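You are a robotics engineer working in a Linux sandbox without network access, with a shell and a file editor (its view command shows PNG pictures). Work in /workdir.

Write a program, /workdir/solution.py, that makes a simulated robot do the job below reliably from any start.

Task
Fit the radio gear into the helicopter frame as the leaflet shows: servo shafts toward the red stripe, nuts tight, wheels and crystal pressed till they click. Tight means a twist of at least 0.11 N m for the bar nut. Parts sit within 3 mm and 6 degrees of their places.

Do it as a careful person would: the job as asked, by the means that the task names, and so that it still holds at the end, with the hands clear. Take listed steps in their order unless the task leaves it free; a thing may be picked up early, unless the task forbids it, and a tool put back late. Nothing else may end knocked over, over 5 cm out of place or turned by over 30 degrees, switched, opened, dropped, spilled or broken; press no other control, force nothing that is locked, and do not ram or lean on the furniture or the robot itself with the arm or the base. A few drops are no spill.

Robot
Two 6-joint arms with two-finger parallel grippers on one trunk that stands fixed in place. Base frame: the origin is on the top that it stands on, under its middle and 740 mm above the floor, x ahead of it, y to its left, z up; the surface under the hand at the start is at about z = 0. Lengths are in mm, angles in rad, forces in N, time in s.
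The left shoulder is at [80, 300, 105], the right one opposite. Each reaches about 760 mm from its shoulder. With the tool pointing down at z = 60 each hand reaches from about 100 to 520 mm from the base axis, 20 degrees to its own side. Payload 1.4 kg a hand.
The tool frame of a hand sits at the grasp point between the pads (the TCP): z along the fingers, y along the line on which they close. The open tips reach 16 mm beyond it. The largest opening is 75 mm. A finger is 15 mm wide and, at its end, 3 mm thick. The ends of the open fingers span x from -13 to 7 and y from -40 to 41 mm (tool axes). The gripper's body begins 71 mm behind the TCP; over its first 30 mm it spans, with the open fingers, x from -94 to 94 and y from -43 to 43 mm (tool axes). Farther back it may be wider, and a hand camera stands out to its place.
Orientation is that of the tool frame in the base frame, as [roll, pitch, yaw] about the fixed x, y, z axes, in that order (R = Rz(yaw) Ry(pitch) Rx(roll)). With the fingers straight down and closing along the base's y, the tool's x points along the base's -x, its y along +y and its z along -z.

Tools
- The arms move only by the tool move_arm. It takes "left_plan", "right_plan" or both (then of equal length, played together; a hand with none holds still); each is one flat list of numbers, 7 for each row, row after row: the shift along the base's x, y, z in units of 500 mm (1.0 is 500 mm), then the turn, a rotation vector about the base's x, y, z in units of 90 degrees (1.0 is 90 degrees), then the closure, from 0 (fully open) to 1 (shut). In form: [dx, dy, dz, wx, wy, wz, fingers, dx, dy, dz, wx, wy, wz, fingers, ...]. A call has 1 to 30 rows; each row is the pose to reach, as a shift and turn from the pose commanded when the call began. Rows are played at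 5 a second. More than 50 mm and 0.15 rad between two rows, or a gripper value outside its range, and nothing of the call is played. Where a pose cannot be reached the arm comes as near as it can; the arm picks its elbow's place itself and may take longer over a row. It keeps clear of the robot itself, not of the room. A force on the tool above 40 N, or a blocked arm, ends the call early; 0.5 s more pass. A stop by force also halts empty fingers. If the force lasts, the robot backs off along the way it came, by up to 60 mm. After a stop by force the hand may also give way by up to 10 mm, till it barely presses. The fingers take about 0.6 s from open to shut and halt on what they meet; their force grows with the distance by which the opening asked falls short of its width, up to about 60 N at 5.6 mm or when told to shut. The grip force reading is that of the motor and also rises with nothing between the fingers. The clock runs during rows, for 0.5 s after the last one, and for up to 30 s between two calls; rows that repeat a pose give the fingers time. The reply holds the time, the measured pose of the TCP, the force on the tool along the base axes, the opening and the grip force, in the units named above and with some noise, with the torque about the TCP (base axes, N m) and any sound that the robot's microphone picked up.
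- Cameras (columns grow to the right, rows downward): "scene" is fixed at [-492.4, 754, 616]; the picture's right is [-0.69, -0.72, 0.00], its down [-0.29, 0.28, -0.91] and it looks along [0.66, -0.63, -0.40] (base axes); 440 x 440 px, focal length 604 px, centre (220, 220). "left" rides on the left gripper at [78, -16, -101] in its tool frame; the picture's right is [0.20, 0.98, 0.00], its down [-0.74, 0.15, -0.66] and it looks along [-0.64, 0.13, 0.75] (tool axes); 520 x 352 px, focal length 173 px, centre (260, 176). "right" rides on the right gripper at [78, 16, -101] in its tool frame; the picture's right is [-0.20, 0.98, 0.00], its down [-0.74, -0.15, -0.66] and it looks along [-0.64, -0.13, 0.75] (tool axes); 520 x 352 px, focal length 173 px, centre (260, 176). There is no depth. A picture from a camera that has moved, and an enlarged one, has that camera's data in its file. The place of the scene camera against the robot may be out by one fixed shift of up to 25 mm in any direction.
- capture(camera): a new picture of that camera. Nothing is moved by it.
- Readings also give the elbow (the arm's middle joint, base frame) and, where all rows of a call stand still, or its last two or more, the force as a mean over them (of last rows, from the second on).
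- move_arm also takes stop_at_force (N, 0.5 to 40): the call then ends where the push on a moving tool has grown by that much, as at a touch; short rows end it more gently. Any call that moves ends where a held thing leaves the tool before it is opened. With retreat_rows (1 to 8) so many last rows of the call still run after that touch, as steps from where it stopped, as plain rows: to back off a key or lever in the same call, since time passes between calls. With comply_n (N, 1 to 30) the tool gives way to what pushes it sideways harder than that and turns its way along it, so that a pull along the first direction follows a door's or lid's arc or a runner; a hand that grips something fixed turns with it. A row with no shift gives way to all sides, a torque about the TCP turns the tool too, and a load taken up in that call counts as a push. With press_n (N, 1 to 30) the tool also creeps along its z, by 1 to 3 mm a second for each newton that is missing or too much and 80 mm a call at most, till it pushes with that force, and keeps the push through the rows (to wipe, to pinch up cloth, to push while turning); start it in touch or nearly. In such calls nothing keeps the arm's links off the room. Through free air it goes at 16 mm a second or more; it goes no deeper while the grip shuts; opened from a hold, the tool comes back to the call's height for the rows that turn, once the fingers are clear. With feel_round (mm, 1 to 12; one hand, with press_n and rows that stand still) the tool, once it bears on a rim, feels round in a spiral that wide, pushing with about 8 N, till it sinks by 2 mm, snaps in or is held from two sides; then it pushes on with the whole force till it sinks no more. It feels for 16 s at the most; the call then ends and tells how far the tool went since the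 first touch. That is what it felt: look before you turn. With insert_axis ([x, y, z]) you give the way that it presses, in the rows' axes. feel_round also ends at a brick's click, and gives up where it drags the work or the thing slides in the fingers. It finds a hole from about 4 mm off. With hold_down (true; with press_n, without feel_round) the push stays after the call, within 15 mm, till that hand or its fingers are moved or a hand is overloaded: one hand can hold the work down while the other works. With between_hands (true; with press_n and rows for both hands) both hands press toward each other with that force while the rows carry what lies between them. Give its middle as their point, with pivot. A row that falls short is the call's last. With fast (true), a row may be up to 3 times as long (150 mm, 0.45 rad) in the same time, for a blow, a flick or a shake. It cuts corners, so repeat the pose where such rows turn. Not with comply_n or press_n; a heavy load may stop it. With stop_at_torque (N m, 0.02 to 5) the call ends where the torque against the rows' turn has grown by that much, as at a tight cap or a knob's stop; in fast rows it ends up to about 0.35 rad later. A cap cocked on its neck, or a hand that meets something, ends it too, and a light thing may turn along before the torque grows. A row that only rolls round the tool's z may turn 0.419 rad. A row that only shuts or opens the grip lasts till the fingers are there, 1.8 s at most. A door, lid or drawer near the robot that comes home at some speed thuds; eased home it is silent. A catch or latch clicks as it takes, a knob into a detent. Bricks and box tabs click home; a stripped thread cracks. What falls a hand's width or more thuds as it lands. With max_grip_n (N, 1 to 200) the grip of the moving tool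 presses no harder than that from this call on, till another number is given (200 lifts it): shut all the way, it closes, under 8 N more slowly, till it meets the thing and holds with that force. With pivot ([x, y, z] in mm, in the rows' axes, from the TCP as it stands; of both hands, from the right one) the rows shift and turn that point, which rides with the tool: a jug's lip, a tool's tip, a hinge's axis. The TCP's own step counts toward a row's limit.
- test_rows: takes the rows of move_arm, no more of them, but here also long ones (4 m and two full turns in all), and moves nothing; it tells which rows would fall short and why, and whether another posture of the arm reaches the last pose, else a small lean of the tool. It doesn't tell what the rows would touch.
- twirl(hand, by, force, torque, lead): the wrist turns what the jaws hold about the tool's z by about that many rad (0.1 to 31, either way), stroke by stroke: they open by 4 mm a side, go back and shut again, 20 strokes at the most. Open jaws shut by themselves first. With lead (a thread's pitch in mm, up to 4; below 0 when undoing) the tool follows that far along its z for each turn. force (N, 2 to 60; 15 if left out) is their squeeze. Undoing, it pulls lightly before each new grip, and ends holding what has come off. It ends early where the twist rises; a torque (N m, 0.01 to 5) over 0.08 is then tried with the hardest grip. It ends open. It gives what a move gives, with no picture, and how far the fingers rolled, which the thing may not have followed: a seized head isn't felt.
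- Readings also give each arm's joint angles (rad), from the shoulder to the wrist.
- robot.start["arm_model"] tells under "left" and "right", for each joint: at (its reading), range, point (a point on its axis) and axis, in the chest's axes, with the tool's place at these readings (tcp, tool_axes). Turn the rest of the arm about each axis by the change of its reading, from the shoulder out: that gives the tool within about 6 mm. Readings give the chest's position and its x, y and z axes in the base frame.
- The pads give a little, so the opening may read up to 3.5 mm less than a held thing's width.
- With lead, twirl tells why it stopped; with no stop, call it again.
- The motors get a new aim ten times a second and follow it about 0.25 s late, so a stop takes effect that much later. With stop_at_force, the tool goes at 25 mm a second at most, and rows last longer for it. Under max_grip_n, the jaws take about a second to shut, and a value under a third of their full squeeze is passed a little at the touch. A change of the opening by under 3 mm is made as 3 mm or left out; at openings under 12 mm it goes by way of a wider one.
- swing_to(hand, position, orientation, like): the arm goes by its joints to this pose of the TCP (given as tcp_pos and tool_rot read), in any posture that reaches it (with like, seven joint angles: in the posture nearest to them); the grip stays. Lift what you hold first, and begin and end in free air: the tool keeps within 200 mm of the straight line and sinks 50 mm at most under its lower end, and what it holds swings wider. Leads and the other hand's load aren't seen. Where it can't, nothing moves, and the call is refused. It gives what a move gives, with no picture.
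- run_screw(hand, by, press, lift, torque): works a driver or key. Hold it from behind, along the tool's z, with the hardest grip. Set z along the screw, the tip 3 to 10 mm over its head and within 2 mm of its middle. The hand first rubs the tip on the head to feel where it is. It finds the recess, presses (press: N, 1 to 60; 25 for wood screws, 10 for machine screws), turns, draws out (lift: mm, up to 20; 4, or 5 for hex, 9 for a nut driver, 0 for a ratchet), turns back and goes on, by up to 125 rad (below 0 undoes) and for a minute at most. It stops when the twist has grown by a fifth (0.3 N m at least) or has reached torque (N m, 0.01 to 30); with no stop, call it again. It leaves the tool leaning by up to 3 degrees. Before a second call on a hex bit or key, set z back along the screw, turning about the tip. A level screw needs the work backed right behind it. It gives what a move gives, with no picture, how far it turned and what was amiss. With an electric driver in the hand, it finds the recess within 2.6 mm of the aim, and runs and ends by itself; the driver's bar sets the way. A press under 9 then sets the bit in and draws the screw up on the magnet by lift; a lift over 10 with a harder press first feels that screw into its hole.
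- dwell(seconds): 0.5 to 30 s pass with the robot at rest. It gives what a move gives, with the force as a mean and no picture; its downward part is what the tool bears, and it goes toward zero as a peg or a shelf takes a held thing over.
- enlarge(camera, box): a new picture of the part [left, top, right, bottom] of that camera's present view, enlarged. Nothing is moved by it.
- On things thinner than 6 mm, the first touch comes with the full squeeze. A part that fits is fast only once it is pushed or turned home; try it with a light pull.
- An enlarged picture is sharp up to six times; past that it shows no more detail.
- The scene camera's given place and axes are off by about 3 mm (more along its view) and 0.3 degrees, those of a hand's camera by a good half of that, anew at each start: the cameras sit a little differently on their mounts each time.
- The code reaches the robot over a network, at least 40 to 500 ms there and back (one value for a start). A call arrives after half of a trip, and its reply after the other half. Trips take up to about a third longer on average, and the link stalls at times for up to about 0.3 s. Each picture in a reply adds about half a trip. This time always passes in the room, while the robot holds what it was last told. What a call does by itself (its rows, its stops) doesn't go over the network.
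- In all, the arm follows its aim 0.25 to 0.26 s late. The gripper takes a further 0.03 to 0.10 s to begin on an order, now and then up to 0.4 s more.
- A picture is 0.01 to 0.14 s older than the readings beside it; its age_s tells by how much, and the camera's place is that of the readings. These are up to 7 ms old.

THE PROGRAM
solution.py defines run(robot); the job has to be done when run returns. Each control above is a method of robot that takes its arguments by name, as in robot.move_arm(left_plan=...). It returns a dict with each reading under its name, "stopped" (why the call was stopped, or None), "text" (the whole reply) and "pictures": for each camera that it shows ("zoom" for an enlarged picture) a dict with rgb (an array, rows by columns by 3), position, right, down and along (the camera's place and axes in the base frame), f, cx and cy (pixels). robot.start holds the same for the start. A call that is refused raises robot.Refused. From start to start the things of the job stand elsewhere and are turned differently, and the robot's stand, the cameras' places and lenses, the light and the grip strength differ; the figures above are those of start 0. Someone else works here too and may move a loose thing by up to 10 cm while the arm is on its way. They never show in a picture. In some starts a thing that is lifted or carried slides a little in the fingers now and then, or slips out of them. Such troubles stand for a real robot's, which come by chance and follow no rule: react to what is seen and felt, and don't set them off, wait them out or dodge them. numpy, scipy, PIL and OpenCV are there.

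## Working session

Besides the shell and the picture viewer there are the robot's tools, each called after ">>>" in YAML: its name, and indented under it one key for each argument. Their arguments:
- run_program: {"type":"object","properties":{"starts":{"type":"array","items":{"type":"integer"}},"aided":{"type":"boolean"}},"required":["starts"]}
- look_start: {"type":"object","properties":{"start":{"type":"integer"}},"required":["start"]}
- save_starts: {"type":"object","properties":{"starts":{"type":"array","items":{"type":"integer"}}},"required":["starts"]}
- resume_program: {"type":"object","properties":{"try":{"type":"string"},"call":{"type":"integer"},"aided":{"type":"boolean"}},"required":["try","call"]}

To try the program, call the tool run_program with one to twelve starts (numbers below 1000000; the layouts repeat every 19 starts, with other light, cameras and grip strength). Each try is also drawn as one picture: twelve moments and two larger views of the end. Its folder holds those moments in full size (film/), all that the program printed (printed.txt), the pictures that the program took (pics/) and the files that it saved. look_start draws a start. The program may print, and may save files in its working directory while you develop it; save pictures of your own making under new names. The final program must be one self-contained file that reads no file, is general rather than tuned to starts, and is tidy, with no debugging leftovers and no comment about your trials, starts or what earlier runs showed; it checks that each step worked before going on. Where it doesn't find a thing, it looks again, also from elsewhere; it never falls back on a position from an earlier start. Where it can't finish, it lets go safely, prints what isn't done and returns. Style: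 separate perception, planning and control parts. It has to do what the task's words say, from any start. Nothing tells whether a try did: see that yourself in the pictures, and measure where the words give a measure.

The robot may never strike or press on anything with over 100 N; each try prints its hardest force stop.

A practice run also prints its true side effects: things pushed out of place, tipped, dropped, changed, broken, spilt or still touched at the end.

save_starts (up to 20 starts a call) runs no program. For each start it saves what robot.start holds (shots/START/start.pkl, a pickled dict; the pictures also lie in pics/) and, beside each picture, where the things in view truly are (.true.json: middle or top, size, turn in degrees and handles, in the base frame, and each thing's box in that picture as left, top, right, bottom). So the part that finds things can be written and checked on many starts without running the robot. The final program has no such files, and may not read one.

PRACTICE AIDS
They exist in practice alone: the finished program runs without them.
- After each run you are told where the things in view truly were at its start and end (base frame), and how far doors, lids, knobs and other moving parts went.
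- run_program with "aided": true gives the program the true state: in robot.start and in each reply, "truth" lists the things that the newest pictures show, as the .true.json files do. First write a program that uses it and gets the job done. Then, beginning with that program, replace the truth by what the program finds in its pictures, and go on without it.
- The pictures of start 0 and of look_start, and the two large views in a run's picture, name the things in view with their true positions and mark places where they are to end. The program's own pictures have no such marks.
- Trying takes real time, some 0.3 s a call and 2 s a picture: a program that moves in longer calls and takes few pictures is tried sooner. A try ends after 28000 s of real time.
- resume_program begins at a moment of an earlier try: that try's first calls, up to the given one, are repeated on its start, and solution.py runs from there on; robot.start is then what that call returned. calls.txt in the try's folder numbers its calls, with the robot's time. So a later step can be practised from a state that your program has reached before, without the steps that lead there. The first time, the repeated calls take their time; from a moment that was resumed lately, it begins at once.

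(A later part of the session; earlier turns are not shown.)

```bash
cd /workdir && cat src/a_head.py src/b_models.py src/c_shapes.py
```

```text
"""Fit the radio gear into the helicopter frame.

The file has five parts: models (the arm, the hand and the things), perception (finding
them in pictures), planning (grasps and paths), control (driving the soft joints) and the
job itself.  Lengths are in mm and angles in rad; a pose is a 4 x 4 matrix.
"""
import itertools
import os
from dataclasses import dataclass, field
from functools import cached_property, lru_cache

os.environ.setdefault("OPENBLAS_NUM_THREADS", "1")

import cv2
import numpy as np
from scipy.optimize import least_squares, lsq_linear
from scipy.spatial import ConvexHull
from scipy.spatial.transform import Rotation

cv2.setNumThreads(1)

# ======================================================================================
# Geometry
# ======================================================================================

DEG = np.pi / 180
X, Y, Z = np.eye(3)
COMPASS = np.array([[np.cos(a), np.sin(a), 0] for a in np.arange(8) * np.pi / 4])
HANDS = ("right", "left")


def norm(v, **options):
    return np.linalg.norm(v, axis=-1, **options)


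def unit(v):
    return v / np.maximum(norm(v, keepdims=True), 1e-9)


def turn(vector):
    """Rotation matrices of rotation vectors."""
    vector = np.asarray(vector, float)
    return Rotation.from_rotvec(vector.reshape(-1, 3)).as_matrix().reshape(vector.shape + (3,))


def turn_of(matrix):
    """Rotation vectors of rotation matrices or poses."""
    matrix = matrix[..., :3, :3]
    return Rotation.from_matrix(matrix.reshape(-1, 3, 3)).as_rotvec().reshape(matrix.shape[:-1])


def pose(position=(0, 0, 0), rotation=np.eye(3)):
    position, rotation = np.asarray(position, float), np.asarray(rotation, float)
    out = np.zeros(np.broadcast_shapes(position.shape[:-1], rotation.shape[:-2]) + (4, 4))
    out[..., :3, :3], out[..., :3, 3], out[..., 3, 3] = rotation, position, 1
    return out


def inverse(frame):
    back = np.swapaxes(frame[..., :3, :3], -1, -2)
    return pose(-(back @ frame[..., :3, 3:])[..., 0], back)


def carry(frame, points):
    """Points given in a frame (or in each of many), as seen from outside it."""
    points = np.asarray(points)
    if points.ndim == 1:
        return frame[..., :3, :3] @ points + frame[..., :3, 3]
    return points @ np.swapaxes(frame[..., :3, :3], -1, -2) + frame[..., None, :3, 3]


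def shifted(frame, by):
    return pose(frame[..., :3, 3] + by, frame[..., :3, :3])


def nudged(frame, step):
    """A pose moved by step[:3] and turned about its own origin by step[3:]."""
    return pose(frame[..., :3, 3] + step[..., :3], turn(step[..., 3:]) @ frame[..., :3, :3])


def step_between(start, end):
    """The step that nudges start onto end."""
    return np.concatenate([end[..., :3, 3] - start[..., :3, 3], turn_of(end @ inverse(start))], -1)


def angle_between(a, b):
    return np.arccos(np.clip((unit(a) * unit(b)).sum(-1), -1, 1))


def swing(a, b):
    """The smallest rotation that takes direction a to direction b."""
    return turn(unit(np.cross(a, b)) * angle_between(a, b)[..., None])


def other(hand):
    return HANDS[hand == "right"]


def side(hand):
    return 1 if hand == "left" else -1


# ======================================================================================
# Models: the arm
# ======================================================================================

LINKS = np.array([[0, 0, 0], [20, 0, 0], [0, 0, 264], [-60, 0, 245], [0, 0, 74], [0, 0, 0.]])
JOINT_AXES = np.array([Z, Y, Y, Y, X, Z])
WRIST_TO_TOOL = np.array([44, 0, 166.3])
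JOINT_LOW = np.array([-2.58, -1.535, 0.035, -1.535, -1.535, -2.059])
JOINT_HIGH = np.array([2.58, 2.059, 3.054, 1.535, 1.535, 2.059])
SHOULDER_JOINT = np.eye(6)[1]
FULL_OPENING = 75.0
TIP = np.array([1.0, 0, 16])


def shoulder(hand):
    return np.array([60.0, 300 * side(hand), 105])


def chain(hand, joints):
    """The tool's pose and each joint's point and axis, for one or many postures."""
    joints = np.asarray(joints, float)
    place, axes = shoulder(hand), np.broadcast_to(np.eye(3), joints.shape[:-1] + (3, 3))
    turns = turn(joints[..., None] * JOINT_AXES)
    points, directions = [], []
    for j in range(6):
        place = place + axes @ LINKS[j]
        axes = axes @ turns[..., j, :, :]
        points.append(place)
        directions.append(axes @ JOINT_AXES[j])
    return pose(place + axes @ WRIST_TO_TOOL, axes), np.stack(points, -2), np.stack(directions, -2)


def tool_pose(hand, joints):
    return chain(hand, joints)[0]


def jacobian(hand, joints, point):
    """Shift of a point that rides with the tool, and the tool's turn, for each joint."""
    _, points, axes = chain(hand, joints)
    return np.vstack([np.cross(axes, point - points).T, axes.T])


def joints_for(hand, tool):
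    """Joint angles for one or many tool poses; NaN beyond the arm's length."""
    wrist = carry(tool, -WRIST_TO_TOOL) - shoulder(hand)
    swivel = np.arctan2(wrist[..., 1], wrist[..., 0])
    axes = turn(-swivel[..., None] * Z) @ tool[..., :3, :3]
    pitch = np.arctan2(axes[..., 0, 2], axes[..., 2, 2]) % (2 * np.pi)
    out = norm(wrist[..., :2]) - LINKS[1, 0] - LINKS[4, 2] * np.sin(pitch)
    up = wrist[..., 2] - LINKS[4, 2] * np.cos(pitch)
    upper, fore = norm(LINKS[2]), norm(LINKS[3])
    cosine = (out ** 2 + up ** 2 - upper ** 2 - fore ** 2) / (2 * upper * fore)
    bend = np.arccos(np.where(np.abs(cosine) < 1, cosine, np.nan))
    lift = np.arctan2(out, up) - np.arctan2(fore * np.sin(bend), upper + fore * np.cos(bend))
    elbow = bend - np.arctan2(LINKS[3, 0], LINKS[3, 2])
    return np.stack([swivel, lift, elbow, pitch - lift - elbow,
                     -np.arcsin(np.clip(axes[..., 1, 2], -1, 1)),
                     np.arctan2(axes[..., 1, 0], axes[..., 1, 1])], -1)


def weight_torque(hand, joints):
    """The torque (N m) that the arm's own weight puts on each joint."""
    tool, points, axes = chain(hand, joints)
    masses = ((points[1:3].mean(0), 1.5, 2), (points[2:4].mean(0), 1.0, 3),
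              (points[4], 0.8, 4), (carry(tool, [-34, 0, -86.]), 0.8, 6))
    torque = np.zeros(6)
    for centre, mass, count in masses:
        moments = np.cross(centre - points[:count], -9.8e-3 * mass * Z)
        torque[:count] += (axes[:count] * moments).sum(1)
    return torque


# ======================================================================================
# Models: colours and shapes
# ======================================================================================

# Each material as blobs (mean, spread) in log brightness, log red/green and log green/blue,
# taken relative to the mat.
COLOURS = {
    "mat": [((-0.15, 0, 0), (0.3, 0.009, 0.009)), ((-0.6, 0, 0), (0.3, 0.016, 0.016))],
    "wood": [((-0.35, 0.21, 0.29), (0.25, 0.022, 0.033)), ((-0.9, 0.24, 0.32), (0.35, 0.03, 0.05))],
    "ply": [((0.05, 0.15, 0.28), (0.2, 0.03, 0.05)), ((-0.5, 0.2, 0.38), (0.35, 0.03, 0.05)),
            ((0.25, 0.04, 0.22), (0.12, 0.05, 0.05))],
    "black": [((-1.3, 0.04, 0.02), (0.4, 0.028, 0.028)), ((-0.5, 0.038, 0.015), (0.3, 0.014, 0.014))],
    "white": [((0.18, 0.05, 0.07), (0.16, 0.013, 0.016)), ((0.25, 0.02, 0.02), (0.12, 0.03, 0.03)),
              ((-0.45, 0.07, 0.1), (0.35, 0.025, 0.03))],
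    "silver": [((-0.2, 0.025, 0.012), (0.38, 0.017, 0.017)), ((-0.55, 0.08, 0.08), (0.3, 0.03, 0.04)),
               ((0.3, 0.02, 0.02), (0.12, 0.02, 0.02))],
    "brass": [((-0.7, 0.19, 0.6), (0.4, 0.04, 0.08)), ((0.1, 0.13, 0.52), (0.25, 0.05, 0.11)),
              ((-1.1, 0.35, 0.78), (0.3, 0.06, 0.1)), ((0.35, 0.03, 0.22), (0.12, 0.04, 0.12))],
    "blue": [((-0.65, -0.45, -0.5), (0.42, 0.11, 0.07)), ((-0.05, -0.15, -0.3), (0.22, 0.07, 0.09))],
    "green": [((-0.8, -0.5, 0.52), (0.55, 0.12, 0.13)), ((-0.6, -0.25, 0.25), (0.6, 0.08, 0.08))],
    "red": [((-0.7, 0.8, 0.09), (0.5, 0.2, 0.05)), ((-0.15, 0.5, 0.05), (0.2, 0.13, 0.035))],
    "orange": [((-0.4, 0.53, 0.7), (0.35, 0.07, 0.16)), ((0, 0.35, 0.36), (0.2, 0.07, 0.09)),
               ((0.15, 0.15, 0.3), (0.12, 0.07, 0.08))],
}
MATERIAL = {name: index for index, name in enumerate(COLOURS)}
MAT_TOP = 12.0


@dataclass
class Solid:
    """A convex piece of a shape: its corners, material and the radius of its edges."""
    corners: np.ndarray
    material: str
    rounding: float = 0.0
    radius: float = 0.0
    printed: bool = False
    traced: bool = True

    @cached_property
    def planes(self):
        planes = ConvexHull(self.corners).equations
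        return planes[np.unique(planes.round(4) + 0.0, axis=0, return_index=True)[1]]

    def edges(self, spacing):
        """Rows of point, tangent, the normals of the two faces, and rounding radius."""
        rows = []
        if self.radius:
            middle = self.corners.mean(0) * [1, 1, 0]
            low, high = self.corners[:, 2].min(), self.corners[:, 2].max()
            count = max(4, int(2 * np.pi * self.radius / spacing))
            for a in np.arange(count) * 2 * np.pi / count:
                out = np.array([np.cos(a), np.sin(a), 0])
                for height, cap in ((high, Z), (low, -Z))[:1 if self.printed else 2]:
                    rim = middle + out * self.radius + height * Z
                    rows.append([*rim, *np.cross(Z, out), *cap, *out, self.rounding])
            for height in np.arange(low + spacing / 2, high, spacing):
                for way in (Z, -Z):
                    rows.append([*(middle + height * Z), *way, 0, 0, 0, 0, 0, 0, self.radius])
            return rows
        on = np.abs(self.corners @ self.planes[:, :3].T + self.planes[:, 3]) < 1e-3
        for a, b in itertools.combinations(np.argsort(-self.planes[:, 2]), 2):
            ends = self.corners[on[:, a] & on[:, b]]
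            if len(ends) != 2 or self.printed and self.planes[a, 2] < 0.9:
                continue
            length = norm(ends[1] - ends[0]) - 2 * self.rounding
            count, along = round(length / spacing), unit(ends[1] - ends[0])
            for k in range(count):
                point = ends.mean(0) + along * length * ((k + 0.5) / count - 0.5)
                rows.append([*point, *along, *self.planes[a, :3], *self.planes[b, :3], self.rounding])
        return rows


def block(xs, ys, zs, material, rounding=0.0, **options):
    """A box; a single number for xs or ys is a width about the middle."""
    xs, ys = [(-v / 2, v / 2) if np.isscalar(v) else v for v in (xs, ys)]
    return Solid(np.array(list(itertools.product(xs, ys, zs)), float), material, rounding, **options)


def drum(x, y, diameter, zs, material, rounding=0.0, **options):
    angles = np.arange(16) * np.pi / 8
    corners = [(x + 0.505 * diameter * np.cos(a), y + 0.505 * diameter * np.sin(a), z)
               for a in angles for z in zs]
    return Solid(np.array(corners), material, rounding, diameter / 2, **options)


def label(xs, ys, z, material):
    return block(xs, ys, (z, z + 0.1), material, printed=True)


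def dot(x, y, diameter, z, material):
    return drum(x, y, diameter, (z, z + 0.1), material, printed=True)


class Shape:
    """A union of convex solids, with points sampled along its edges and over its skin."""

    def __init__(self, solids, spacing=2.0):
        self.solids, self.spacing = solids, spacing
        self.planes = np.vstack([s.planes for s in solids])
        self.owner = np.repeat(np.arange(len(solids)), [len(s.planes) for s in solids])
        self.first = np.searchsorted(self.owner, np.arange(len(solids)))
        self.materials = np.array([MATERIAL[s.material] for s in solids])
        self.printed = np.array([s.printed for s in solids])
        self.centres = np.array([s.corners.mean(0) for s in solids])
        self.radii = np.array([norm(s.corners - c).max() for s, c in zip(solids, self.centres)])
        self.corners = np.vstack([s.corners for s in solids if not s.printed])
        self.low, self.high = self.corners.min(0), self.corners.max(0)
        self.middle = (self.low + self.high) / 2
        self.radius = norm(self.corners - self.middle).max()

    @cached_property
    def edges(self):
        rows = np.array([row + [k] for k, solid in enumerate(self.solids) if solid.traced
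                         for row in solid.edges(self.spacing)])
        owner, aside = rows[:, 13].astype(int), 0.05 * (rows[:, 6:9] - rows[:, 9:12])
        alike = (self.materials[:, None] == self.materials[owner]) & (np.arange(len(self.solids))[:, None] != owner)
        inside = np.minimum(self.distances(rows[:, :3] + aside), self.distances(rows[:, :3] - aside)) < 0
        return rows[~(inside & alike).any(0)]

    def distances(self, points):
        """How far each point lies outside each solid (a lower bound; negative inside)."""
        return np.maximum.reduceat(self.planes[:, :3] @ points.T + self.planes[:, 3:], self.first)

    @cached_property
    def skin(self):
        """Points spread over the outer surface, their normals (scaled by area) and materials."""
        rng = np.random.default_rng(0)
        faces = [(s.corners[corner], plane[:3], k) for k, s in enumerate(self.solids) if not s.printed
                 for hull in [ConvexHull(s.corners)] for corner, plane in zip(hull.simplices, hull.equations)]
        corners, normals, owners = map(np.array, zip(*faces))
        areas = norm(np.cross(corners[:, 1] - corners[:, 0], corners[:, 2] - corners[:, 0])) / 2
        chosen = rng.choice(len(areas), 6000, p=areas / areas.sum())
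        points = np.einsum("nk,nkj->nj", rng.dirichlet([1, 1, 1], len(chosen)), corners[chosen])
        covered = self.distances(points + 0.05 * normals[chosen]) < 0
        free = ~covered[~self.printed].any(0)
        top = np.where(covered.any(0), len(covered) - 1 - covered[::-1].argmax(0), owners[chosen])
        points, normals, top = points[free], normals[chosen][free], top[free]
        count = 600 if self.radius > 100 else 220
        keep, gaps = [], np.full(len(points), np.inf)
        for _ in range(count):
            keep.append(gaps.argmax())
            gaps = np.minimum(gaps, norm(points - points[keep[-1]]))
        return points[keep], normals[keep] * areas.sum() * free.mean() / count, self.materials[top[keep]]

    @cached_property
    def area(self):
        """The mean area of the outline."""
        return norm(self.skin[1]).sum() / 4


@dataclass(eq=False)
class Body:
    """A shape at a pose."""
    shape: Shape
    pose: np.ndarray


# ======================================================================================
# Models: the hand, the helicopter frame and the parts
# ======================================================================================

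# Sections through a finger: z, the x of its two edges, the y of its inner face and of its back.
FINGER = np.array([[14.4, 5.8, -6.1, -0.12, 2.86], [-12.3, 5.7, -30, 0.75, 7.64], [-56, 6, -66, 3.5, 25.7]])


@lru_cache(8)
def hand_shape(opening):
    """The hand as its own camera sees it."""
    rings = [np.array([(front, inner, z), (front, back, z), (rear, inner, z), (rear, inner + 2, z)])
             + opening / 2 * Y for z, front, rear, inner, back in FINGER]
    fingers = [Solid(np.vstack(rings[k:k + 2]) * [1, way, 1], "black") for way in (1, -1) for k in (0, 1)]
    palm = block((-100, 9), max(opening + 60, 100), (-150, -52), "black", traced=False)
    return Shape(fingers + [palm], 1.5)


HAND_BODY = Shape([block((-98, 8), 88, (-92, -53), "black"), drum(-44, 0, 66, (-215, -90), "black"),
                   block((-44, 97), 56, (-128, -97), "black")])
LIMBS = [Shape([drum(0, 0, width, (-45, length + 45), "black")]) for width, length in ((100, 264), (110, 252), (80, 74))]
ARM_FOOT = Shape([drum(0, 0, 110, (-105, 30), "black"), block(90, 210, (-105, -95), "black")])
TRUNK = Shape([drum(0, 0, 120, (0, 45), "black"), drum(-5, 0, 70, (0, 600), "black")])


def arm_bodies(hand, joints):
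    points = chain(hand, joints)[1]
    return [Body(ARM_FOOT, pose(points[0]))] + [Body(limb, pose(a, swing(Z, b - a)))
                                                for limb, a, b in zip(LIMBS, points[1:], points[2:])]


# The world's axes are those of the helicopter frame: x toward the red stripe, z up from the table.
DECK, TRAY, RIM, STUD_TOP = 52.0, 26.1, 33.9, 78.0
SLOTS = [(0, y) for y in (0, -40, -80, -120)]
STUDS = [(27.5, -60), (-27.5, -60)]
POCKETS = {"receiver": (29, 64, 47.5, 33.5), "gyro": (-29, 64, 41.5, 41.5), "battery": (0, 122, 57.5, 30.5)}
MAT = ((-219, 79), (-290, 290))


def frame_shape():
    sheet = (DECK - 0.1, DECK)
    cuts = [-144.8] + [y + way * 10.5 for _, y in SLOTS[::-1] for way in (-1, 1)] + [25]
    solids = [block(124, 300, (MAT_TOP, 19), "black", traced=False),
              block(88, (-144, 24), (19, DECK - 3), "black", traced=False),
              block(115.6, (26.2, 145.9), (23, TRAY), "ply")]
    solids += [block(41, cuts[k:k + 2], sheet, "ply") for k in range(0, len(cuts), 2)]
    solids += [drum(x, y, 5, (DECK, STUD_TOP), "silver", 1.2) for x, y in STUDS]
    for way in (-1, 1):
        solids += [block((way * 20.5, way * 44.9), (-144.8, 25), sheet, "ply"),
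                   block((way * 30, way * 34), (-136, 16), (DECK, DECK + 2.5), "ply", traced=False)]
        for x, y, length, width in POCKETS.values():
            a, b, wall = length / 2, width / 2, 4
            solids += [block((x + way * a, x + way * (a + wall)), (y - b - wall, y + b + wall), (TRAY, RIM), "black"),
                       block((x - a, x + a), (y + way * b, y + way * (b + wall)), (TRAY, RIM), "black")]
    return Shape(solids + [label((37, 44), (-130, 10), DECK, "red")], 4)


FRAME = frame_shape()
GROUND = Shape([block(*MAT, (MAT_TOP - 1, MAT_TOP), "mat"), block(*MAT, (0, MAT_TOP - 1), "wood"),
                block(3000, 3000, (-10, -0.5), "wood", traced=False)])
HOLDER = Shape([block((-129, -111), (118, 142), (MAT_TOP, 20), "white", 1)])
LEAFLET = Shape([Solid(np.array([(x, y, z) for x, z in ((105, 0), (290, 0), (275, 268)) for y in (-215, 215.)]), "white")], 10)

SHAFT = 9.1
WHEEL_DOTS = carry(pose(rotation=turn(np.arange(12)[:, None] * np.pi / 6 * Z)), [8.8, 0, 9])
SERVO = Shape([block(40, 20, (0, 36), "black", 1), block(54.3, 18.2, (26, 28.5), "black", 0.4),
               drum(SHAFT, 0, 15.5, (36, 38.5), "black"), drum(SHAFT, 0, 5.8, (38.5, 44), "white", 2.8),
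               label((-17.9, -1.5), 15.4, 36, "white")])
BAR = Shape([block(12, 152, (0, 7), "blue", 0.5), drum(0, 0, 16, (0, 16), "blue", 0.5),
             dot(0, 0, 6.4, 16, "black")])
NUT = Shape([drum(0, 0, 17.7, (0, 11), "brass", 0.5), dot(0, 0, 6.6, 11, "black")], 1.2)
WHEEL = Shape([drum(0, 0, 23, (4, 9), "white", 0.3), drum(0, 0, 10, (0, 4), "white"), dot(0, 0, 4.6, 9, "silver")]
              + [dot(x, y, 1.4, z, "black") for x, y, z in WHEEL_DOTS], 1.2)
RECEIVER = Shape([block(46, 32, (0, 22), "red", 1.2), label((-19.3, -8.3), 27.8, 22, "white"),
                  label(6.7, 12.7, 22, "black")]
                 + [label((11, 19), (y - 1.35, y + 1.35), 22, "black") for y in range(-12, 13, 4)])
GYRO = Shape([block(40, 40, (0, 34), "silver", 2), label(13.9, 29.8, 34, "black")])
BATTERY = Shape([block(56, 29, (0, 29), "green", 2), label(24.2, 22.2, 29, "white")])
CRYSTAL = Shape([block(5.2, 11.4, (0, 12), "silver", 0.8), block(6, 12, (12, 21), "orange", 0.6)], 1)
```

```bash
cd /workdir && cat src/c_zparts.py src/d_fit.py
```

```text
@dataclass(eq=False)
class Kind:
    """A kind of part: its shape, its telling patch of colour, and which of its directions can point up."""
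    name: str
    shape: Shape
    count: int
    colours: tuple
    patch: float
    rests: list
    symmetry: int = 1

    @property
    def twins(self):
        """The turns of the part that make no difference."""
        return pose(rotation=turn(np.arange(self.symmetry)[:, None] * 2 * np.pi / self.symmetry * Z))

    def nearest(self, frame, like):
        """Of the poses that are as good as this one, the one that is turned most like another."""
        if self.symmetry > 2:
            return pose(frame[:3, 3], swing(like[:3, 2], frame[:3, 2] + 1e-6 * like[:3, 0]) @ like[:3, :3])
        poses = frame @ self.twins
        return poses[norm(step_between(poses, like)[:, 3:]).argmin()]

    def difference(self, a, b):
        """How far (mm) the part's surface moves between two poses."""
        middle = pose(self.shape.middle)
        step = step_between(self.nearest(a, b) @ middle, b @ middle)
        return norm(step[:3]) + norm(step[3:]) * self.shape.radius


BOX_RESTS = [Z, Y, -Y, X, -X, -Z]
KINDS = {kind.name: kind for kind in (
    Kind("bar", BAR, 2, ("blue",), 18, [Z, X], 2),
    Kind("receiver", RECEIVER, 1, ("red",), 36, BOX_RESTS),
    Kind("battery", BATTERY, 1, ("green",), 38, BOX_RESTS, 2),
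    Kind("servo", SERVO, 4, ("black",), 34, [Z, Y, -Y]),
    Kind("gyro", GYRO, 1, ("silver", "black"), 38, BOX_RESTS, 2),
    Kind("wheel", WHEEL, 4, ("white",), 20, [Z, -Z, unit(X + 1.55 * Z)], 24),
    Kind("nut", NUT, 2, ("brass",), 18, [Z, X], 24),
    Kind("crystal", CRYSTAL, 1, ("orange",), 11, [unit(X + 0.04 * Z), Z, Y, -Z], 2))}


@dataclass(eq=False)
class Part(Body):
    """A part that has been seen; seat is where it has been fitted."""
    kind: Kind = None
    seat: np.ndarray = None

    @property
    def middle(self):
        return carry(self.pose, self.shape.middle)


class Relief:
    """The height of things over the table, on a grid of one millimetre."""
    CORNER, SIZE = np.array([-560, -760]), (860, 1400)

    def __init__(self, bodies, over=None):
        self.heights = np.zeros(self.SIZE, np.float32) if over is None else over.heights.copy()
        for body in bodies:
            for solid in body.shape.solids:
                if not solid.printed:
                    self.add(solid, body.pose)

    def add(self, solid, frame):
        corners = carry(frame, solid.corners)
        if corners[:, 2].max() <= 0:
            return
        (x0, x1), (y0, y1) = [(index.min(), index.max() + 1) for index in self.cells(corners)]
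        planes = solid.planes @ inverse(frame)
        grid = np.stack(np.mgrid[x0:x1, y0:y1], -1) + self.CORNER
        slope = np.where(np.abs(planes[:, 2]) < 1e-4, 1e-4, planes[:, 2])
        level = -(grid @ planes[:, :2].T + planes[:, 3]) / slope
        top, bottom = level[..., slope > 0].min(-1), level[..., slope < 0].max(-1)
        patch = self.heights[x0:x1, y0:y1]
        np.maximum(patch, np.where(top >= bottom, top, 0), out=patch)

    def cells(self, points):
        return tuple(np.clip((points[..., k] + (0.5 - self.CORNER[k])).astype(np.intp), 0, self.SIZE[k] - 1)
                     for k in (0, 1))

    def under(self, points):
        return self.heights[self.cells(points)]

    def settle(self, shape, poses):
        """The poses, raised or lowered till the shape just touches."""
        points = carry(poses, shape.skin[0])
        return shifted(poses, (self.under(points) - points[..., 2]).max(-1)[..., None] * Z)

    def wobble(self, shape, poses):
        """How far (mm) each pose is from resting: afloat, sunk in, or beyond its support."""
        points = carry(poses, shape.skin[0])
        gaps = points[..., 2] - self.under(points)
        lowest = gaps.min(-1)
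        outward = (points - points.mean(-2, keepdims=True)) @ COMPASS.T
        support = (outward - 2 * (gaps - lowest[..., None])[..., None]).max(-2).min(-1)
        return np.maximum(np.abs(lowest) - 3, 0) + np.maximum(-support - 1, 0)


# ======================================================================================
# Perception: pictures and colours
# ======================================================================================

GAMMA = 2.2
BLOOM = 0.17  # pixels by which a bright area spreads into a dark one
COLOUR_BINS = (38, 81, 81)
NEUTRAL_BIN = np.array([28, 40, 40], np.float32)
PLAIN_MAT = np.array([5.25, -0.03, -0.02], np.float32)
FINE_HUE = 0.05  # hues nearer to the mat's than this are binned finely


@lru_cache
def colour_table():
    """For each material and colour bin, how well (0 to 1) the colour suits the material."""
    light, *hues = [(np.arange(n) - middle) / 10 for n, middle in zip(COLOUR_BINS, NEUTRAL_BIN)]
    axes = [light] + [FINE_HUE * np.sinh(hue) for hue in hues]
    density = np.zeros((len(COLOURS),) + COLOUR_BINS, np.float32)
    for row, blobs in zip(density, COLOURS.values()):
        for mean, spread in blobs:
            a, b, c = [(((axis - m) / s) ** 2).astype(np.float32) for axis, m, s in zip(axes, mean, spread)]
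            row += (1 + (a[:, None, None] + b[:, None] + c) / 6) ** -4 / np.prod(spread) ** 0.5
    density = density.reshape(len(COLOURS), -1)
    return density / (0.7 * density + 0.3 * density.sum(0) + 0.02)


class View:
    """A picture with the place of its camera and the bodies that may hide things in it."""

    def __init__(self, picture, camera, mat_colour):
        self.rgb = np.ascontiguousarray(picture["rgb"], np.uint8)
        self.f = picture["f"]
        self.centre = np.array([picture["cx"], picture["cy"]]) - 0.5
        self.size = np.array(self.rgb.shape[1::-1])
        self.camera = camera
        self.mat_colour = mat_colour
        self.blockers = []

    @property
    def eye(self):
        return self.camera[:3, 3]

    def project(self, points):
        """Pixels and depths of points."""
        local = (points - self.eye) @ self.camera[:3, :3]
        depth = np.maximum(local[..., 2], 1e-3)
        return local[..., :2] / depth[..., None] * self.f + self.centre, depth

    def shows(self, pixels, margin=0):
        return ((pixels >= margin) & (pixels <= self.size - 1 - margin)).all(-1)

    def rays(self, pixels):
        flat = (np.asarray(pixels, float) - self.centre) / self.f
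        return flat @ self.camera[:3, :2].T + self.camera[:3, 2]

    def on_level(self, pixels, height):
        rays = self.rays(pixels)
        return self.eye + rays * (height - self.eye[2]) / np.minimum(rays[..., 2:], -1e-6)

    def sample(self, pixels, blur=0):
        """The light (0 to 1) at an (n, m, 2) array of pixels, from the picture smoothed blur times."""
        return cv2.remap(self.pyramid[blur], (pixels / 2 ** max(blur - 1, 0)).astype(np.float32), None,
                         cv2.INTER_LINEAR, borderMode=cv2.BORDER_REPLICATE) / np.float32(65535)

    @cached_property
    def pyramid(self):
        light = ((np.arange(256) / 255) ** GAMMA * 65535).astype(np.uint16)[self.rgb]
        levels = [cv2.GaussianBlur(light, (0, 0), 0.7), cv2.GaussianBlur(light, (0, 0), 1.3)]
        for _ in range(2):
            levels.append(cv2.pyrDown(levels[-1]))
        return levels

    def bins(self, features):
        burnt = np.clip((features[..., :1] - 5.52) / 0.06, 0, 1)
        relative = features - self.mat_colour - burnt * (PLAIN_MAT - self.mat_colour)
        relative[..., 1:] = np.arcsinh(relative[..., 1:] / FINE_HUE)
        index = np.rint(10 * relative + NEUTRAL_BIN).astype(np.int32)
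        return np.ravel_multi_index(np.moveaxis(index, -1, 0), COLOUR_BINS, mode="clip").astype(np.int32)

    @cached_property
    def binned(self):
        return self.bins(colour_features(cv2.GaussianBlur(self.rgb, (0, 0), 0.7)))

    def suits(self, *materials):
        """A picture of how well each pixel suits one of the materials."""
        return np.max([colour_table()[MATERIAL[m]][self.binned] for m in materials], 0)


def colour_features(rgb):
    logs = np.log(np.asarray(rgb, np.float32) + 12)
    return logs @ np.array([[0.3, 1, 0], [0.5, -1, 1], [0.2, 0, -1]], np.float32)


def cast(bodies, eye, targets, skip=None):
    """Cast rays from the eye through the targets.

    Gives where each first meets a body (1 at its target), the material there (-1 for none)
    and the body's index.  skip names, for each ray, a solid of the first body to pass through.
    """
    rays = targets - eye
    nearest, material, which = np.zeros(len(rays)), np.full(len(rays), -1), np.full(len(rays), -1)
    if not len(rays):
        return nearest, material, which
    axis = unit(unit(rays).mean(0))
    spread = np.arccos(np.clip((unit(rays) @ axis).min(), -1, 1))
    for index, body in enumerate(bodies):
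        shape, axes = body.shape, body.pose[:3, :3]
        origin = (eye - body.pose[:3, 3]) @ axes
        offsets = shape.centres - origin
        away = np.sqrt((offsets ** 2).sum(1))
        off_axis = np.arccos(np.clip(offsets @ (axis @ axes) / away, -1, 1))
        near = (away < shape.radii) | (off_axis < spread + np.arcsin(np.minimum(shape.radii / away, 1)))
        if not near.any():
            continue
        local = (rays @ axes).T.astype(np.float32)
        for k in np.flatnonzero(near):
            planes = shape.solids[k].planes
            outside = planes[:, :3] @ origin + planes[:, 3] + 1e-7
            if outside.max() < 0:
                continue
            closeness = (planes[:, :3] / -outside[:, None]).astype(np.float32) @ local
            entry = closeness[outside > 0].min(0)
            hit = (entry > closeness[outside < 0].max(0)) & (entry > nearest)
            if index == 0 and skip is not None:
                hit &= skip != k
            nearest[hit], material[hit], which[hit] = entry[hit], shape.materials[k], index
    return 1 / np.maximum(nearest, 1e-6), material, which


# ======================================================================================
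# Perception: fitting a shape to pictures
# ======================================================================================

@dataclass
class Outline:
    """The edges of a shape that a view shows, in the shape's own axes."""
    points: np.ndarray
    tangents: np.ndarray
    outward: np.ndarray
    inner: np.ndarray
    outer: np.ndarray


def outline(body, view, others):
    """Sample the visible edges of a body, with the materials to be expected on either side."""
    shape, edges = body.shape, body.shape.edges
    point, tangent, first, second = (edges[:, k:k + 3] for k in (0, 3, 6, 9))
    radius, owner = edges[:, 12:13], edges[:, 13].astype(int)
    sight = unit(carry(inverse(body.pose), view.eye) - point)
    facing = np.stack([(first * sight).sum(1), (second * sight).sum(1)])
    flank, printed = ~first.any(1), shape.printed[owner]
    across = unit(np.cross(tangent, sight))
    crease = (facing.min(0) > 0.12) & ~printed
    leading = np.where((facing[0] > facing[1])[:, None] | printed[:, None], second, first)
    across *= np.where(flank, 1, np.sign((across * leading).sum(1)))[:, None]
    bulge = np.where(crease[:, None], unit(first + second), across)
    seen = point + radius * (bulge - first - second)
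    sharp = np.where(flank[:, None], seen, point)
    keep = np.where(printed, facing[0] > 0.15, flank | (facing.max(0) > 0.12))
    keep &= np.abs((tangent * sight).sum(1)) < 0.95
    keep &= view.shows(view.project(carry(body.pose, seen))[0], 3)
    keep = np.flatnonzero(keep)
    targets = carry(body.pose, sharp[keep] + 0.15 * across[keep])
    reach, behind, _ = cast([body, *others, *view.blockers], view.eye, targets, owner[keep])
    gap = (reach - 1) * norm(targets - view.eye)
    inner = shape.materials[owner[keep]]
    fold = crease[keep] & (gap > 0.6)
    outer = np.where(fold, inner, behind)
    shown = (gap > -0.6) & (fold | (outer != inner) | (gap > 3)) & ~(fold & (inner == MATERIAL["black"]))
    keep = keep[shown]
    return Outline(seen[keep], tangent[keep], across[keep], inner[shown], outer[shown])


def measure_edges(edges, frame, view, slack):
    """Search across each edge for the colour step that belongs to it, within slack (mm).

    Gives the offsets in pixels, their weights, the strength (0 to 1) of the step found at
    the edge itself, and each offset's derivative by a shift of the edge.
    """
    points = carry(frame, edges.points)
    pixels, depth = view.project(points)
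    along = unit(view.project(points + edges.tangents @ frame[:3, :3].T)[0] - pixels)
    outward = view.project(points + edges.outward @ frame[:3, :3].T)[0] - pixels
    normal = along[:, ::-1] * [1, -1]
    normal *= np.sign((normal * outward).sum(1))[:, None]
    sigma = max(slack * view.f / np.median(depth), 1.2)
    level = int(np.clip(np.round(np.log2(sigma / 2.5)), 0, 3))
    stride = 2.0 ** level
    half = int(np.ceil(2.2 * sigma / stride)) + 3
    offsets = np.arange(-half, half + 1) * stride
    light = view.sample(pixels[:, None] + offsets[:, None] * normal[:, None], level)
    colours = 255 * light ** np.float32(1 / GAMMA)
    features = colour_features(colours)
    change = (colours[:, 3:-1] - colours[:, 1:-3]) / (colours[:, 4:] + colours[:, :-4] + 30)
    change = change @ np.array([[0.6, 2.5, 0], [1, -2.5, 2.5], [0.4, 0, -2.5]], np.float32)
    step = np.sqrt((change ** 2).sum(-1))
    bins, table = view.bins(features), colour_table()
    inner = table[edges.inner[:, None], bins]
    outer = np.where(edges.outer[:, None] < 0, 1 - inner, table[edges.outer[:, None], bins])
    agree = np.where((edges.inner == edges.outer)[:, None], inner[:, :-4] * inner[:, 4:] - 0.7,
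                     0.65 * (inner[:, :-4] - inner[:, 4:]) + 0.35 * (outer[:, 4:] - outer[:, :-4]))
    strength = step ** 2 / (step ** 2 + 0.1 ** 2) * np.clip(0.45 + 0.75 * agree, 0.03, 1)
    sharp = np.sqrt(((light[:, 3:-1] - light[:, 1:-3]) ** 2).sum(-1))
    left, middle, right = sharp[:, :-2], sharp[:, 1:-1], sharp[:, 2:]
    peak = (middle >= left) & (middle > right)
    place = offsets[3:-3] + stride * 0.5 * (right - left) / np.maximum(2 * middle - left - right, 1e-7) * peak
    place += BLOOM * np.tanh(features[:, 5:-1, 0] - features[:, 1:-5, 0])
    strength = strength[:, 1:-1] * peak
    near = np.exp(-0.5 * (place / sigma) ** 2)
    vote = strength ** 2 * near
    total = vote.sum(1) + 1e-9
    found = (vote * place).sum(1) / total
    doubt = (vote * (place - found[:, None]) ** 2).sum(1) / total
    weight = total / (total + 0.06) / (doubt + (0.45 * sigma) ** 2)
    flat = (pixels - view.centre) / view.f
    slope = np.c_[normal, -(normal * flat).sum(1)] @ view.camera[:3, :3].T * (view.f / depth)[:, None]
    return found, weight, (strength * near).max(1), slope


@dataclass
class Fit:
    """A fitted pose, the share of its edges that the pictures confirm, and its certainty."""
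    pose: np.ndarray
    support: float
    count: int
    information: np.ndarray


def stiffness(shift, twist, axes=np.eye(3)):
    """The weight of a prior with these spreads along and about the given axes."""
    weights = 1 / np.concatenate([np.broadcast_to(shift, 3), np.broadcast_to(twist, 3)]) ** 2
    both = np.kron(np.eye(2), axes[:3, :3])
    return both @ np.diag(weights) @ both.T


def loosened(information, shift, twist):
    """A fit's certainty with some more doubt added."""
    return np.linalg.inv(np.linalg.inv(information + 1e-6 * np.eye(6)) + np.linalg.inv(stiffness(shift, twist)))


def fit_edges(shape, start, views, others, prior, slack=2.0, anchor=None, pivot=None):
    """Refine a pose until the shape's edges lie on those in the views.

    The prior holds the pivot (a point of the shape) near where it is in the anchor pose.
    """
    pivot = pose(shape.middle if pivot is None else pivot)
    anchor = (start if anchor is None else anchor) @ pivot
    at, back = start @ pivot, inverse(pivot)
    slacks = [s for s in slack * 0.7 ** np.arange(12) if s > 0.25] + [0.2] * 3
    traced_at = None
    for slack in slacks:
        frame = at @ back
        if traced_at is None or (np.abs(step_between(traced_at, at)) > [1.5] * 3 + [0.06] * 3).any():
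            outlines, traced_at = [outline(Body(shape, frame), v, others) for v in views], at
        information, pull, strengths = np.zeros((6, 6)), np.zeros(6), []
        for edges, view in zip(outlines, views):
            if len(edges.points) > 3:
                found, weight, strength, slope = measure_edges(edges, frame, view, slack)
                rows = np.c_[slope, np.cross(carry(frame, edges.points) - at[:3, 3], slope)]
                weight *= min(0.5, 60 / len(weight))
                information += rows.T @ (rows * weight[:, None])
                pull += rows.T @ (found * weight)
                alike = edges.inner == edges.outer
                faint = alike & (edges.inner == MATERIAL["black"])
                strengths += list(np.minimum(strength / np.where(alike, 0.3, 0.55), 1)[~faint])
        if not strengths:
            return Fit(frame, 0.0, 0, information)
        at = nudged(at, np.linalg.solve(information + prior, pull + prior @ step_between(at, anchor)))
    return Fit(at @ back, float(np.mean(strengths)), len(strengths), information)
```

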